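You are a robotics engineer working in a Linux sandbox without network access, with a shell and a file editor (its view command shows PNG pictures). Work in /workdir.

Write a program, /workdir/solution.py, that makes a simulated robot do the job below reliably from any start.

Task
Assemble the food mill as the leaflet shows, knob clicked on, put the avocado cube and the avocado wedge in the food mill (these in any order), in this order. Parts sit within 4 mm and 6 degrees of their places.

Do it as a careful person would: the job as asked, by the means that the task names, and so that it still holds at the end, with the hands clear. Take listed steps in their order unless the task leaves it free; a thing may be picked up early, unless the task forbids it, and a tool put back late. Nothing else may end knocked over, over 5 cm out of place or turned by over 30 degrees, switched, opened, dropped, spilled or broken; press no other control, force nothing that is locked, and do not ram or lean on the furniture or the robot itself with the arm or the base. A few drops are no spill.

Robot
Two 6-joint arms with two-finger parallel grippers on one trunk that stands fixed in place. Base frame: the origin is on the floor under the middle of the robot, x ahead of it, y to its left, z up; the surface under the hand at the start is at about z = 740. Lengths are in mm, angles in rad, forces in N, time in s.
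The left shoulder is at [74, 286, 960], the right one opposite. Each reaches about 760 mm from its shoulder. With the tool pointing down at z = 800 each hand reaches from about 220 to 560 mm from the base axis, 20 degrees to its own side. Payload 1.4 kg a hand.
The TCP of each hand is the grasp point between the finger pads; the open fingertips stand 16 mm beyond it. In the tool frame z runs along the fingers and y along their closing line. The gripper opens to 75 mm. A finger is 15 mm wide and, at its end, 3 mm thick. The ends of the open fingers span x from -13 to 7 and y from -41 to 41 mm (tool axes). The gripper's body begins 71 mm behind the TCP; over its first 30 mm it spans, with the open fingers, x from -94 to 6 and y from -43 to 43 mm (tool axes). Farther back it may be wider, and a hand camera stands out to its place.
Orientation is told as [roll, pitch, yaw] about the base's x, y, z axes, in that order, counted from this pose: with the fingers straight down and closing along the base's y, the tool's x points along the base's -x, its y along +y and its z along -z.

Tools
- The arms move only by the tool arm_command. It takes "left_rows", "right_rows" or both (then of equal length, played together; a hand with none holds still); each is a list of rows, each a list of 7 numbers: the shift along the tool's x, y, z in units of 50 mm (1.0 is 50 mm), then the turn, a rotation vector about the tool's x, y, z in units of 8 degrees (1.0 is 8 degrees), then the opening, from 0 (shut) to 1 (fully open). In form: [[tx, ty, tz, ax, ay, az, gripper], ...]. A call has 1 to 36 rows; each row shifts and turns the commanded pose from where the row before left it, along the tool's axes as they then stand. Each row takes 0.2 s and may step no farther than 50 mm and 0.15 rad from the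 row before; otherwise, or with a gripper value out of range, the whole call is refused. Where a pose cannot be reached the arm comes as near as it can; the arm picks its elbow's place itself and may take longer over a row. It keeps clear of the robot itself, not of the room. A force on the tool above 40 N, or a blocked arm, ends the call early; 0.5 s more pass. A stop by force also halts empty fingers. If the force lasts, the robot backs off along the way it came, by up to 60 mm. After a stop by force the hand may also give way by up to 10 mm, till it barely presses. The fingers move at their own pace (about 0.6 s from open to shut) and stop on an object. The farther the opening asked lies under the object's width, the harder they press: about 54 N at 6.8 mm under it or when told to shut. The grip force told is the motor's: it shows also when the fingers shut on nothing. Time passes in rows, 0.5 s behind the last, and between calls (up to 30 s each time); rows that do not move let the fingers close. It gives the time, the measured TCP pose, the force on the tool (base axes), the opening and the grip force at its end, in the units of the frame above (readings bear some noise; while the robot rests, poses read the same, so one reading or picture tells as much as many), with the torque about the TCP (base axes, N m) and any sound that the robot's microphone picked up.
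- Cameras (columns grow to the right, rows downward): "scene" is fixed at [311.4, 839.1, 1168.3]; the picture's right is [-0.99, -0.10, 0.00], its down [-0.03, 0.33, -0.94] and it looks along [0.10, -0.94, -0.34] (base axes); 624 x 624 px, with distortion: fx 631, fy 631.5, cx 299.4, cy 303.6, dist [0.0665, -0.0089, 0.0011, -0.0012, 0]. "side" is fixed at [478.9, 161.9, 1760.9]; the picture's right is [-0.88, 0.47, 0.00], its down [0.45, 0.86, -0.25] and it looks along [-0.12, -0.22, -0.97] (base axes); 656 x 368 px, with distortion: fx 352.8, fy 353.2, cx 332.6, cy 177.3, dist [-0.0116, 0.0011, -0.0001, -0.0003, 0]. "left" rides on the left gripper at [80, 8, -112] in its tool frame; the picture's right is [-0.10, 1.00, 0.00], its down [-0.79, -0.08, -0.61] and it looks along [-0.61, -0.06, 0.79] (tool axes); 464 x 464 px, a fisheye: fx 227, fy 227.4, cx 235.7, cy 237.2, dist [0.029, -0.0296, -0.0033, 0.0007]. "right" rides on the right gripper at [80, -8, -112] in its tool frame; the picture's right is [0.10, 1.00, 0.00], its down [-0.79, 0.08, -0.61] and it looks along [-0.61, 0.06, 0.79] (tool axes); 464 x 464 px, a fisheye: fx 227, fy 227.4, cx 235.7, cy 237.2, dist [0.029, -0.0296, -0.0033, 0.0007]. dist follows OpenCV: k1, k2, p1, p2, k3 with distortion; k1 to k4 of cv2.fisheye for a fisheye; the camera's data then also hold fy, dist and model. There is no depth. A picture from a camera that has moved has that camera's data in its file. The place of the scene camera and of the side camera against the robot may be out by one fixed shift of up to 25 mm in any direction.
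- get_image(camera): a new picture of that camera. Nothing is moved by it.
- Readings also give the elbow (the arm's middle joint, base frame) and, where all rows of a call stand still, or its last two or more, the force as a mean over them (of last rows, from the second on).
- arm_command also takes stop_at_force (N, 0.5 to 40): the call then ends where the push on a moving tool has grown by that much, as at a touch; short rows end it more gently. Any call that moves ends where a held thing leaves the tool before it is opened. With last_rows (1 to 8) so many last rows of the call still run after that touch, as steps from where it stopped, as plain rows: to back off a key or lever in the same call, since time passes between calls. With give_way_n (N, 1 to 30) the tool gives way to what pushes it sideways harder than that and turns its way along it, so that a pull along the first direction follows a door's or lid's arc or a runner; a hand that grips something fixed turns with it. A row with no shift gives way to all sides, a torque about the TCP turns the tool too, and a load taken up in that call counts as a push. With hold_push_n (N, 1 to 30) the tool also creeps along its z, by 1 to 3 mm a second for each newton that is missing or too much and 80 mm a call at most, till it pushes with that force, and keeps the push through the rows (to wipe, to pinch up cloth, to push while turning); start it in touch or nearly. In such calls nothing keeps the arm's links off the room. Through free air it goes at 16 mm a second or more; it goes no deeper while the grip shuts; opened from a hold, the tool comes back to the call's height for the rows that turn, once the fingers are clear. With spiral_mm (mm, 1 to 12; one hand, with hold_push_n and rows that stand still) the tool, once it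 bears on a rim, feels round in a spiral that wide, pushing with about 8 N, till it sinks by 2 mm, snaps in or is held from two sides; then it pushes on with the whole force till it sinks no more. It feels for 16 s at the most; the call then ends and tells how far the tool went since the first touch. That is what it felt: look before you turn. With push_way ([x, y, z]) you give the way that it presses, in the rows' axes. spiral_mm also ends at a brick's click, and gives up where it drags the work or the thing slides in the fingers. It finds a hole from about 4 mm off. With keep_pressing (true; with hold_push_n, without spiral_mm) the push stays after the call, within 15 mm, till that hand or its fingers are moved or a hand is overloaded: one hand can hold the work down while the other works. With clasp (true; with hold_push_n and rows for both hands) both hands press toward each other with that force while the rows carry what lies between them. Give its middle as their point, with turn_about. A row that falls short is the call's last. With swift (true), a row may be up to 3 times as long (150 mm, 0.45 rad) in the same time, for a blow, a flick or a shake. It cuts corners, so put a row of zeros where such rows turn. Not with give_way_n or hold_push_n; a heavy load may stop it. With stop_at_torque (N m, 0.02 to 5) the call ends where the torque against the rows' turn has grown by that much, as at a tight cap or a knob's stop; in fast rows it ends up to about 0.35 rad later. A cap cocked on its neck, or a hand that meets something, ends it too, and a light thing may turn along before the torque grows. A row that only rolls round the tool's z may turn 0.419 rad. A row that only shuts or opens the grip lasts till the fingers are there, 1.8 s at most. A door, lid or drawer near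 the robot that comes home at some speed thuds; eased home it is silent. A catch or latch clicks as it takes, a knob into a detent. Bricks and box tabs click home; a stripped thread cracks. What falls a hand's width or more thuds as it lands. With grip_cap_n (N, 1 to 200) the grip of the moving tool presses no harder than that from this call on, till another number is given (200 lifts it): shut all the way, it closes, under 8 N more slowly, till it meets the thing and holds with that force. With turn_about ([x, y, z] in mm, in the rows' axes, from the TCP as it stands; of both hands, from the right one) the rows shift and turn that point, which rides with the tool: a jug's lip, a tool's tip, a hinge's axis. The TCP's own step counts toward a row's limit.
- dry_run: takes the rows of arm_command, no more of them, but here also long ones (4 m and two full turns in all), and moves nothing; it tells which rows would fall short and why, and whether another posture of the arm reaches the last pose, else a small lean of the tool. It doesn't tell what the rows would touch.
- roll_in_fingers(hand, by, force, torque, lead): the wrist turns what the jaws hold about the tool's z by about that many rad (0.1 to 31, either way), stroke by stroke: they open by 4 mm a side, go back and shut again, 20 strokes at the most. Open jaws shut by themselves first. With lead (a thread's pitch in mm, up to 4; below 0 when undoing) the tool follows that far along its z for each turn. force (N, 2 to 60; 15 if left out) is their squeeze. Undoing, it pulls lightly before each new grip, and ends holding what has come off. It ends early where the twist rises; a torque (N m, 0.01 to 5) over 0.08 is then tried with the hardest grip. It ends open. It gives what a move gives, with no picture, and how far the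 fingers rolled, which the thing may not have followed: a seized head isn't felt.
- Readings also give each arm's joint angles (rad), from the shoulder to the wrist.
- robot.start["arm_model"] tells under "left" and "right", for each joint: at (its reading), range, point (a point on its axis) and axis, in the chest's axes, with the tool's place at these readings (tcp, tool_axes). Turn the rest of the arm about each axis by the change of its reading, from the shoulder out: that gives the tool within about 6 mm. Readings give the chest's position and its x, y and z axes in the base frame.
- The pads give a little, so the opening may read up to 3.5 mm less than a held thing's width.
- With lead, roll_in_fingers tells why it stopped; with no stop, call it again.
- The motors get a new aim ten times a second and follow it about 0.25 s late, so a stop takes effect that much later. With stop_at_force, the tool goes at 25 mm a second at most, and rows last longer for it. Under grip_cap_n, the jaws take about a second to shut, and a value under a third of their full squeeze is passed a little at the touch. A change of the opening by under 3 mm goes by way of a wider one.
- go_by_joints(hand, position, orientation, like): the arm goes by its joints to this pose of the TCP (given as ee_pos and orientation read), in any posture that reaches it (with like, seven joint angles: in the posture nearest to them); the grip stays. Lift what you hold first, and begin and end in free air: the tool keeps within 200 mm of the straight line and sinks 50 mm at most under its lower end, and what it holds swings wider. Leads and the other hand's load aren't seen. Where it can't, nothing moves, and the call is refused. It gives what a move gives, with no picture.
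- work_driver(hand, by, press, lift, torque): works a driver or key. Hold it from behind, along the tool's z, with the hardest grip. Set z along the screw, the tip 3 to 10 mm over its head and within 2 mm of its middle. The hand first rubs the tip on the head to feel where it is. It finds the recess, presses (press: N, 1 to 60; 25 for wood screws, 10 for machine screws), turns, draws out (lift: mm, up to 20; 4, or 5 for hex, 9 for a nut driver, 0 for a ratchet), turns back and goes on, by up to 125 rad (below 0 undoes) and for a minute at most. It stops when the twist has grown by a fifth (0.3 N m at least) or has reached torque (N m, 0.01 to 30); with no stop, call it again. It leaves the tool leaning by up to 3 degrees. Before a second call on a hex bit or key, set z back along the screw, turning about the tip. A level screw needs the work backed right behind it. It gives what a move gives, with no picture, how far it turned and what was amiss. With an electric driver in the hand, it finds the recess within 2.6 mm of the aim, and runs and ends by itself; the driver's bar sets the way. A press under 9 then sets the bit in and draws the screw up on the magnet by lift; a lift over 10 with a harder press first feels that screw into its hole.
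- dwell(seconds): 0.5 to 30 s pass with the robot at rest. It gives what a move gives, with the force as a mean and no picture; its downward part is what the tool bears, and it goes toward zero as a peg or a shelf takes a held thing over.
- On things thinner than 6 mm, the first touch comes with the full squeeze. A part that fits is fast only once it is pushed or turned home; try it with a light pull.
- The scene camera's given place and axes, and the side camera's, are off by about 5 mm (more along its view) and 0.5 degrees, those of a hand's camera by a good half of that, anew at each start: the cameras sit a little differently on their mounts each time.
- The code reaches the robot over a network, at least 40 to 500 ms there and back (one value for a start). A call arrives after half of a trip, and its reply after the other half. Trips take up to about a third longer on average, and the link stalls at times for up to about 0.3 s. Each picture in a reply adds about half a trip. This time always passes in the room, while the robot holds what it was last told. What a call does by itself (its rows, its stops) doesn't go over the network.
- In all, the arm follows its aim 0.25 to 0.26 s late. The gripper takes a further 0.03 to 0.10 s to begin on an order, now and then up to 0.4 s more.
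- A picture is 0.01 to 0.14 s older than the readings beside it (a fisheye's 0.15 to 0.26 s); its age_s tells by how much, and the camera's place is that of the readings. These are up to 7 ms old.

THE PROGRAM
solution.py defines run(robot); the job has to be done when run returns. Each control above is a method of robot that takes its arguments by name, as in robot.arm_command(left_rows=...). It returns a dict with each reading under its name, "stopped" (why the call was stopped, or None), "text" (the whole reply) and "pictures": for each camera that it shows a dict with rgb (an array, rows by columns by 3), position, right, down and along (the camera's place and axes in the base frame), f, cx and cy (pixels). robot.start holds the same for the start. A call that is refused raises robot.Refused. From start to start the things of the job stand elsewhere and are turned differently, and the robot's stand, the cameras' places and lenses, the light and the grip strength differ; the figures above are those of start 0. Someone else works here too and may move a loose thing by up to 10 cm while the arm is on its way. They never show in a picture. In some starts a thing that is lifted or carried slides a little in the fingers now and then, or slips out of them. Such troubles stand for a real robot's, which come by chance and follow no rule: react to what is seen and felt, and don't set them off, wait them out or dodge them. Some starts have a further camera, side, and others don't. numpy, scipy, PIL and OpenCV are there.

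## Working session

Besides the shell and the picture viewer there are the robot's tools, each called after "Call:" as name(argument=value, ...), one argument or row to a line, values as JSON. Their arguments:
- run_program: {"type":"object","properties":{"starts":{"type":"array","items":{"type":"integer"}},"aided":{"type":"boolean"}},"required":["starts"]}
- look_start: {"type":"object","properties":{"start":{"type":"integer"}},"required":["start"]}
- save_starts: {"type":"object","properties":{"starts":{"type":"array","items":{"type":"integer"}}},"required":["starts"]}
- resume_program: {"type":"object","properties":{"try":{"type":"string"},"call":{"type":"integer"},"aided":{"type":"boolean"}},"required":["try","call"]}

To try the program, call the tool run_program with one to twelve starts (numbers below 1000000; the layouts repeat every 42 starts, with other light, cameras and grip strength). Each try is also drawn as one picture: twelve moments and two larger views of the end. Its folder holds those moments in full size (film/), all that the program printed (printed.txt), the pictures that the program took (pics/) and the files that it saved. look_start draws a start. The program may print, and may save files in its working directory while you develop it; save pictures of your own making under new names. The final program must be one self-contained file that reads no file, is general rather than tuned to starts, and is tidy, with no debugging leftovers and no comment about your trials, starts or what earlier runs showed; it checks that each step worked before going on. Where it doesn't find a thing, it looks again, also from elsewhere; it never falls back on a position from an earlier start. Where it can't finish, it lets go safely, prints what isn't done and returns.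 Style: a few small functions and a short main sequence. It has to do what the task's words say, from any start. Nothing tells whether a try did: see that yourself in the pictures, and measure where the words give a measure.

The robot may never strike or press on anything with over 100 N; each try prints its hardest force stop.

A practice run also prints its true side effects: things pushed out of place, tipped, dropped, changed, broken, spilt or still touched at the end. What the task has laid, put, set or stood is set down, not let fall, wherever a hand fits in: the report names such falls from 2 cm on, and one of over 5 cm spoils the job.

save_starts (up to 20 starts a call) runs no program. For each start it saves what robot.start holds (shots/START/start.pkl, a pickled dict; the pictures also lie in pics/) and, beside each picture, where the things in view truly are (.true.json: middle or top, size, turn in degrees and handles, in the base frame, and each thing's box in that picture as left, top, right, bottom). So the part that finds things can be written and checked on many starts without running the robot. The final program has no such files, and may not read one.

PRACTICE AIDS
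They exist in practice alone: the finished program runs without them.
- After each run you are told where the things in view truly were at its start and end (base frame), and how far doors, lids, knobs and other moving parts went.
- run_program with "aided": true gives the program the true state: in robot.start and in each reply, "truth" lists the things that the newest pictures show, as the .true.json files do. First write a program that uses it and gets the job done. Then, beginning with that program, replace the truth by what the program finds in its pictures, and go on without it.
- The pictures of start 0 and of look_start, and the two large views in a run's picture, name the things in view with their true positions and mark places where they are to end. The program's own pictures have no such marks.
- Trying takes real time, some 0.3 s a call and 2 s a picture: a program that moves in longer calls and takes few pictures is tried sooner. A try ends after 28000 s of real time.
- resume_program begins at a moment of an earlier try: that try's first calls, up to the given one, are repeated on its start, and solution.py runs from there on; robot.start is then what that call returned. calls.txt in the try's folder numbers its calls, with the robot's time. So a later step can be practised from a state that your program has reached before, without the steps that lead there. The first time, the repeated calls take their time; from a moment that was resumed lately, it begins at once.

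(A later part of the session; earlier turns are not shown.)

```bash
cd /workdir; cat src/j_steps.py dbg.py build.py sh.py rr.py offl.py t2.py; ls; ls runs
```

```text
# ---------------------------------------------------------------- looking

SURVEY = [  # for the left hand: x, y, heading, pitch, roll
    (300, 330, 0, -10, 0), (290, 120, -20, -10, 0), (430, 0, -40, 20, 0), (545, 40, -25, 30, 0),
    (550, 140, -15, 30, -80), (540, 360, 10, 22, 0), (400, 290, 70, 20, 0), (380, 380, -80, 20, 0)]
FIRM, LOOSE, TILTED = np.array([[0.7, 0.7, 0.7, 0.3, 0.3, 1], [4, 4, 1.5, 0.1, 0.1, 6], [4, 4, 3, 6, 6, 6]])


def tour(arms):
    """Pictures from all over the counter, one arm after the other."""
    views = []
    for arm in arms:
        for x, y, *angles in SURVEY:
            heading, pitch, roll = np.radians(angles)
            arm.travel(pointing([x, -arm.side * y, 945], -arm.side * heading, pitch) @ spin('z', arm.side * roll))
            views.append(arm.look())
            views[-1].play = 0.3
        arm.park()
    return views


def calibrate(arms):
    """Learn where the cameras sit, the counter's colour, and how far the joints are from their readings."""
    arms[1].park()
    views, atlas = tour(arms), Atlas()
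    for arm in arms:
        own = [view for view in views if view.arm is arm]
        for view in own:
            mask_hands(view)
        arm.mount, arm.wood = find_mount(own[2:6]), wood_tone(own)
        for view in own:
            view.correct(view.error)
            mask_hands(view, (view.tool, view.width))
            atlas.add(view, 30)
    atlas.adjust([8, 4, 2, 1, 0.7])
    atlas.anchor()
    atlas.adjust([6, 4, 2, 1, 0.7, 0.5, 0.5])
    for arm in arms:
        arm.offset = np.median([view.error for view in views if view.arm is arm], 0)
    return views


def locate(views):
    volume = Volume(views)
    for thing in THINGS:
        thing.frame, share = find(thing, volume, TABLE + np.array([0, 4, 12] if thing.size < 70 else [0]))
    CLUTTER.skin = clutter(volume, skins(THINGS))


def observe(spreads, views, reaches=(5, 4, 3, 2, 1.5)):
    """Fit things (each with how far it may be off) to fresh views, in the first view's reckoning.
    Gives the share of each thing's outline that showed where it should."""
    things, arm, count = list(spreads), views[0].arm, len(spreads)
    centres, starts = [thing.centre for thing in things], [thing.frame for thing in things]
    hand = apply(arm.tool, np.vstack([finger_skins(arm.width, 1.2), block([-94, -45, -100], [6, 45, -62])]))

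    def place(x, i, j):
        x = x.reshape(x.shape[:-1] + (-1, 6))
        drift = x[..., count + j, :] * (j > 0) + x[..., count, :] * (things[i] is not arm.load)
        return about(centres[0], nudge(drift)) @ about(centres[i], nudge(x[..., i, :])) @ starts[i]

    plays = [[2.5 if count > 1 else 0] + [view.play if view.arm is arm else 4 for view in views[1:]]]
    spread = np.vstack([*spreads.values(), np.transpose(plays) * [1, 1, 1, 0.12, 0.12, 0.12]]).ravel()
    others = obstacles(CLUTTER, *things)
    x, hits, counts = fit(things, views, place, spread, reaches, [others if view.arm is arm else np.vstack([others, hand]) for view in views])
    for i, thing in enumerate(things):
        thing.frame = place(x, i, 0)
    if arm.load:
        arm.hold = inv(arm.tool) @ arm.load.frame
    return dict(zip(things, hits.sum(1) / (counts.sum(1) + 5)))


# ---------------------------------------------------------------- handling

def pick(arm, step, grip):
    thing, views = step.thing, []
    arm.opening = step.opening
    arm.travel(lifted(thing.frame @ grip, step.clear + 40))
    for height in (step.clear, 0):
        views.insert(0, arm.look())
        share = observe({thing: LOOSE if thing.frame[2, 2] > 0.9999 else TILTED}, views)[thing]
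        if share < 0.4:
            raise Trouble(f'the {thing.name} is not where it was')
        arm.settle(lifted(thing.frame @ grip, height))
    arm.set_fingers(0, step.force)
    if not step.width - 7 < arm.width < step.width + 4:
        raise Trouble(f'the fingers missed the {thing.name}')
    arm.load, arm.hold = thing, inv(arm.tool) @ thing.frame
    arm.hold[1, 3] -= apply(arm.hold, apply(grip, np.array([PAD])))[0, 1]
    for _ in range(3):
        arm.shift(lifted(arm.tool, 10))


def let_go(arm, step):
    arm.load = None
    arm.set_fingers(step.opening)
    arm.shift(lifted(arm.tool, step.clear))


def mill_parts(step):
    """The parts that are in the mill before this one."""
    return [BASIN] + [earlier.thing for earlier in STEPS[:min(STEPS.index(step), 5)]]


def insert(arm, step, goal):
    thing, yaw = step.thing, azimuth(goal[:3, 0])
    spreads = {thing: TILTED, **{part: FIRM for part in mill_parts(step)}}
    tools = lifted(goal @ inv(arm.hold), np.linspace(0, step.entry + 14, 4))
    arm.other.travel(viewpoint(arm.other, goal[:3, 3] + step.entry * UP, tools))
    arm.travel(tools[-1])
    for height in (step.entry + 10, step.entry + 3, step.entry + 3):
        observe(spreads, [arm.look(), arm.other.look()])
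        arm.settle(lifted(seat(step, yaw), height) @ inv(arm.hold), 0.7)
    for height in np.r_[np.arange(step.entry - 8, 0, -12), 0, -2]:
        arm.shift(lifted(seat(step, yaw), height) @ inv(arm.hold))
        observe(spreads, [arm.look(), arm.other.look()])
    let_go(arm, step)
    observe(spreads, [arm.look(), arm.other.look()])
    arm.other.park()


def bring(arms, step):
    goals, costs = (seat_goals if step.base else avocado_goals)(step)
    side, grip, goal, final, cost = plan(step, goals, costs)
    arm = arms[side]
    pick(arm, step, grip)
    insert(arm, step, goal)
    arm.park()


def run(robot):
    arms = [Arm(robot, 'left'), Arm(robot, 'right')]
    arms[0].other, arms[1].other = arms[1], arms[0]
    locate(calibrate(arms))
    for step in STEPS[:5]:
        bring(arms, step)
# development harness: recording, overlays, state for resuming
import pickle, time, traceback, os, json, functools
np.set_printoptions(precision=1, suppress=True, linewidth=200)
NAMES = dict(zip([t.name for t in THINGS], ['yellow pudding basin', 'mill hopper', 'blue tasting dish', 'oak peg board', 'sieve disc', 'crank paddle', 'avocado wedge', 'avocado cube', 'lock knob', 'coil spring']))
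LOG = open('log.txt', 'w', buffering=1)
def note(*a): print(f'[{D.n} {D.t:.0f}s]', *a, file=LOG)
class D: n = 0; t = 0; truth = {}; k = 0; arms = []
class Recorder:
    def __init__(s, robot): s.robot, s.start, s.Refused = robot, robot.start, robot.Refused; s.f = open('rec.pk', 'wb')
    def __getattr__(s, name):
        if name.startswith('__'): raise AttributeError(name)
        def call(**k):
            r = getattr(s.robot, name)(**k); D.n += 1; D.t = r.get('t', D.t)
            for t in r.get('truth') or []: D.truth[t['name']] = t
            if r.get('stopped'): note('STOPPED', r['stopped'])
            for key in r:
                if 'sound' in key or 'heard' in key: note('SOUND', r[key])
            pickle.dump((D.n, name, k, {a: b for a, b in r.items() if a != 'pictures'}), s.f); s.f.flush()
            return r
        return call
def tr(th):
    t = D.truth.get(NAMES[th.name]); b = D.truth.get(NAMES['basin'])
    return f"T{np.array(t['centre'])} y{t['yaw']:.0f} t{t['tilt']}" if t else ''
def tiltof(F): return np.degrees(np.arccos(np.clip(F[2, 2], -1, 1)))
def draw(view, items, size=400, pad=14, text='', focus=None):
    Dp = depth_picture(view, np.vstack([apply(f, s.skin) for s, f in items]))
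    P = [apply(f, s.outline(view, f, 2.0)[:, :3]) for s, f in items]
    A = view.project(apply(items[0][1], items[0][0].skin[::5]))
    P = [view.project(p[visible(view, p, Dp)]) for p in P]
    c = (A.min(0) + A.max(0)) / 2; r = min(232, max(45, (A.max(0) - A.min(0)).max() / 2 + pad)); k = size / 2 / r
    M = np.array([[k, 0, size / 2 - k * c[0]], [0, k, size / 2 - k * c[1]]])
    im = cv2.warpAffine(view.rgb, M, (size, size), flags=cv2.INTER_CUBIC)
    for p, col in zip(P, [(0, 255, 0), (0, 80, 255), (255, 0, 255), (0, 255, 255), (255, 255, 0), (255, 0, 0), (255, 255, 255)] * 3):
        for u in p @ M[:, :2].T + M[:, 2]: cv2.circle(im, (int(u[0] * 4), int(u[1] * 4)), 3, col, -1, cv2.LINE_AA, 2)
    cv2.putText(im, text, (3, 14), 0, 0.5, (0, 255, 255), 1)
    return im
_fit = fit
def fit(shapes, views, place, *a, **k):
    out = _fit(shapes, views, place, *a, **k); D.last = (shapes, views, place, out); return out
def packview(v): return {**{k: x for k, x in v.__dict__.items() if k in ('width', 'play', 'q', 'error', 'frame', 'eye', 'tool', 'focal', 'centre', 'lens')}, 'arm': v.arm.name, 'rgb': cv2.imencode('.png', v.rgb)[1], 'clear': cv2.imencode('.png', v.clear)[1]}
def state():
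    return dict(n=D.n, frames=[t.frame for t in THINGS], clutter=CLUTTER.skin.astype(np.float32), arms=[{k: (v.name if k == 'load' and v else v) for k, v in a.__dict__.items() if k not in ('robot', 'other', 'reply')} for a in D.arms])
def restore(S, arms):
    for t, f in zip(THINGS, S['frames']): t.frame = f
    if 'clutter' in S: CLUTTER.skin = S['clutter']
    for a, d in zip(arms, S['arms']):
        a.__dict__.update(d); a.load = next((t for t in THINGS if t.name == d['load']), None)
_observe = observe
def observe(spreads, views, *a, **k):
    before = {t: t.frame for t in spreads}; D.k += 1
    pickle.dump((dict(state(), clutter=np.zeros((1, 3))), {t.name: s for t, s in spreads.items()}, [packview(v) for v in views], dict(D.truth)), open(f'o{D.k:03d}.pk', 'wb'))
    out = _observe(spreads, views, *a, **k); shapes, vs, place, (x, hits, counts) = D.last
    cv2.imwrite(f'o{D.k:03d}.jpg', np.hstack([draw(v, [(s, place(x, i, j)) for i, s in enumerate(shapes)], text=f'{D.k} {v.arm.name}') for j, v in enumerate(vs[:2])])[..., ::-1])
    th = shapes[0]; rel = th.frame[:3, 3] - (DISC.frame[:3, 3] if DISC in shapes[1:] else shapes[-1].frame[:3, 3])
    note(f'o{D.k}', th.name, 'moved', th.centre - apply(before[th], th.middle[None])[0], f'tilt{tiltof(th.frame):.1f}', f'rel{rel}' if len(shapes) > 1 else f'z{th.frame[2, 3]:.1f}', ' '.join(f'{s.name[:3]}' + '/'.join(f'{h / (c + 1e-9):.2f}({c:.0f})' for h, c in zip(hits[i], counts[i])) for i, s in enumerate(shapes[:1] + shapes[1:]) if i == 0 or i == len(shapes) - 1), tr(th))
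    return out
def traced(f, show):
    @functools.wraps(f)
    def g(*a, **k):
        out = f(*a, **k); m = show(out, *a, **k)
        if m: note(m)
        return out
    return g
def force(a): return np.array(a.reply.get(a.name + '_mean force', a.reply[a.name + '_wrist_force']))
Arm.settle = traced(Arm.settle, lambda o, a, t, *x, **k: f'  settle {a.tool[:3, 3] - t[:3, 3]} {gap(a.tool, t)[1]:.1f}deg F{force(a)}')
Arm.shift = traced(Arm.shift, lambda o, a, t, *x, **k: f'    shift {a.tool[:3, 3] - t[:3, 3]} z{a.tool[2, 3]:.1f} lag{forward(a.side, a.q)[:3, 3] - a.aim[:3, 3]} F{force(a)} w{a.width}')
Arm.travel = traced(Arm.travel, lambda o, a, t, *x, **k: f'  travel {a.name} {t[:3, 3]} off {a.tool[:3, 3] - t[:3, 3]} {gap(a.tool, t)[1]:.1f}deg' if norm(a.tool[:3, 3] - t[:3, 3]) > 9 or a.load else '')
Arm.set_fingers = traced(Arm.set_fingers, lambda o, a, *x, **k: f"  fingers {a.width} {a.reply[a.name + '_finger_force']}N")
def desc(side, tool): return f"h{np.degrees(azimuth(-tool[:3, 0])):.0f} p{np.degrees(np.arctan2(-tool[2, 0], -tool[2, 2])):.0f} q{inverse(side, tool)}"
plan = traced(plan, lambda o, st, *x: f'PLAN {st.thing.name} {"LR"[o[0]]} {desc(2 * o[0] - 1, st.thing.frame @ o[1])} -> {desc(2 * o[0] - 1, o[2] @ o[1])} {o[3:]}')
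_init = Arm.__init__
def init(a, *x): _init(a, *x); D.arms.append(a)
Arm.__init__ = init
_bring = bring
def bring(arms, step, *a):
    pickle.dump(state(), open(f'state{D.n}.pk', 'wb')); note('==== BRING', step.thing.name); return _bring(arms, step, *a)
_locate = locate
def locate(views, *a):
    pickle.dump((state(), [packview(v) for v in views], dict(D.truth)), open(f'survey{D.n}.pk', 'wb')); out = _locate(views, *a)
    for t in THINGS: note('  found', t.name, t.centre, f'{tiltof(t.frame):.0f}', tr(t))
    return out
_run = run
def run(robot):
    robot = Recorder(robot)
    try: (resumed if 'resumed' in globals() else _run)(robot)
    except Exception: note(traceback.format_exc()); print(traceback.format_exc()[-300:])
    pickle.dump(state(), open(f'state{D.n}.pk', 'wb'))
import glob,sys
s='\n\n'.join(open(f).read().rstrip()+'\n' for f in sorted(glob.glob('/workdir/src/*.py')))
for f in sys.argv[1:]: s+='\n\n'+open(f).read()
open('/workdir/solution.py','w').write(s);print(len(s.splitlines()),'lines')
import sys,cv2,numpy as np
from sheet import sheet
run=sys.argv[1];idx=eval(sys.argv[2]);cols=int(sys.argv[3]) if len(sys.argv)>3 else 2;sc=float(sys.argv[4]) if len(sys.argv)>4 else 1
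sheet([cv2.imread(f'runs/{run}/o{i:03d}.jpg')[...,::-1] for i in idx],cols,scale=sc)
import pickle,sys
def calls(run):
    f=open(f'/workdir/runs/{run}/rec.pk','rb');out={}
    try:
        while 1: n,name,k,r=pickle.load(f);out[n]=(name,k,r)
    except EOFError: return out
def extra(r): return [l for l in r['text'].split('\n') if not l.split(':')[0].replace('right_','').replace('left_','') in('t','ee_pos','orientation','wrist_force','torque','width','finger_force','joint angles','elbow','chest position','chest axes','mean force','truth') and 'joints allow' not in l]
if __name__=='__main__':
    for n,(name,k,r) in calls(sys.argv[1]).items():
        if name!='get_image' and extra(r): print(n,name,list(k),str(extra(r))[:500])
from dev import *
import os
def loadrec(run):
    st,log=pickle.load(open(f'runs/{run}/rec.pkl','rb'))
    for n,k,r in log:
        for p in r.get('pictures',{}).values(): p['rgb']=cv2.imdecode(p['rgb'],-1)
    return st,log
class Fake:
    def __init__(s,st): s.start=st
def rawviews(run):
    st,log=loadrec(run);arms={h:Arm(Fake(st),h) for h in('left','right')};V=[];T={t['name']:t for t in st.get('truth',[])}
    for i,(n,k,r) in enumerate(log):
        for t in r.get('truth') or []: T[t['name']]=t
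        if n=='get_image':
            v=View(r['pictures'][k['camera']],arms[k['camera']]);v.call=i+1;v.qread=arms[k['camera']].q;V.append(v)
        elif 'left_ee_pos' in r:
            for a in arms.values(): a.read(r)
    return V,arms,T
RUNS=sorted(os.path.basename(d) for d in glob.glob('runs/008_*'))
def survey(run,cache=True):
    f=f'runs/{run}/cal.pkl'
    V,arms,T=rawviews(run);V=V[:16];at=Atlas()
    C=pickle.load(open(f,'rb')) if cache and os.path.exists(f) else None
    for a in arms.values():
        vs=[v for v in V if v.arm is a];a.mount=C[1][a.name] if C else find_mount(vs[2:6]);a.wood=wood_tone(vs)
        for v in vs: v.correct(v.error);mask_hands(v,(v.tool,v.width))
    if C:
        for v,e in zip(V,C[0]): v.correct(e)
        at.views=V
    else:
        for v in V: at.add(v,30)
        at.adjust([8,4,2,1,.7]);at.anchor();at.adjust([6,4,2,1,.7,.5,.5])
        pickle.dump(([v.error for v in V],{h:a.mount for h,a in arms.items()}),open(f,'wb'))
    for a in arms.values(): a.offset=a.error=np.median([v.error for v in V if v.arm is a],0)
    for v in V: v.play=.3
    return at,V,arms,T
PAL=np.array([(120,80,40),(255,0,0),(0,255,0),(255,255,0),(0,0,255),(255,255,255),(255,0,255),(0,0,0)])
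def classes(v): return np.clip(colours(v)@PAL*v.clear[...,None],0,255).astype(np.uint8)
NAMES=dict(zip([t.name for t in THINGS],['yellow pudding basin','mill hopper','blue tasting dish','oak peg board','sieve disc','crank paddle','avocado wedge','avocado cube','lock knob','coil spring']))
def volume(run,V):
    f=f'runs/{run}/vol.npz'
    if os.path.exists(f):
        vol=Volume.__new__(Volume);vol.low=np.r_[WORK_AREA[0],TABLE-4];vol.cells=(np.load(f)['c']/np.float32(255)).astype(np.float16);vol.views=V;vol.find_counter()
    else:
        vol=Volume(V);np.savez_compressed(f,c=(255*vol.cells.astype(np.float32)).astype(np.uint8))
    return vol
def located(run,V,vol,T):
    f=f'runs/{run}/things.pkl'
    for th in THINGS: th.frame=None
    if not os.path.exists(f):
        for th in THINGS:
            th.frame,sh=find(th,vol,[740,744,752] if th.size<70 else [740]);t=T[NAMES[th.name]]
            print(th.name[-6:],f'{sh:.2f}',(th.centre-t['centre']).round().astype(int),int(np.degrees(np.arccos(min(1,th.frame[2,2])))),end='|')
        print()
        pickle.dump([th.frame for th in THINGS],open(f,'wb'))
    for th,F in zip(THINGS,pickle.load(open(f,'rb'))): th.frame=F
def showrelief(R,T={}):
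    h=R.layers[...,0];im=cv2.applyColorMap(np.clip((h-740)*2.2,0,255).astype(np.uint8),cv2.COLORMAP_JET)[...,::-1].copy()
    for n,t in T.items():
        if 'size' in t and 'centre' in t and n not in NAMES.values() and t['size'][0]<100:
            cv2.circle(im,(int((t['centre'][1]-R.low[1])/1.5),int((t['centre'][0]-R.low[0])/1.5)),int(t['size'][0]/3),(255,255,255),1)
    return im[::-1,::-1]
from offl import *
def desc(side,tool):
    z=tool[:3,2];return f"h{np.degrees(azimuth(-tool[:3,0])):.0f} p{np.degrees(np.arctan2(-tool[2,0],-z[2])):.0f} q{inverse(side,tool).round(1)}"
for run in RUNS[int(sys.argv[1]):int(sys.argv[2])]:
  for th,F in zip(THINGS,pickle.load(open(f'runs/{run}/things.pkl','rb'))): th.frame=F
  CLUTTER.skin=np.load(f'runs/{run}/clutter.npy');print(run,BASIN.frame[:2,3])
  for st in STEPS:
    for k in range(3):
      t0=time.time()
      try:
        G,C=(seat_goals if st.base else avocado_goals)(st);t1=time.time();side,g,goal,fin,c=plan(st,G,C)
      except Trouble as e: print('  ',e,C.min());break
      s=2*side-1;t2=time.time()
      print(f'  {st.thing.name[-6:]:7s}{"LR"[side]} {c:.1f} {t1-t0:.1f}s {t2-t1:.1f}s',desc(s,st.thing.frame@g),'->',desc(s,goal@g),'' if fin else 'REST',(apply(goal,st.thing.middle[None])[0]-DISC.frame[:3,3]).round() if not st.base else '')
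      st.thing.frame=goal
      if fin: break
G.pkl
__pycache__
ba.py
build.py
cam.py
dbg.py
dev.py
geo.py
lib.py
offl.py
pics
rec.py
rr.py
runs
sh.py
sheet.py
shots
solution.py
src
start0
t1.py
t10.py
t11.py
t12.py
t2.py
t3.py
t4.py
t5.py
t6.py
t7.py
t8.py
t9.py
tab.py
v
x1.py
x2.py
x3.py
004_start2
005_start2
006_start4
007_start2
008_start126
008_start47
008_start50
008_start51
008_start58
008_start59
008_start65
008_start67
008_start69
008_start73
008_start77
008_start86
009_start2
009_start4
010_start0
010_start2
011_start3
011_start6
```

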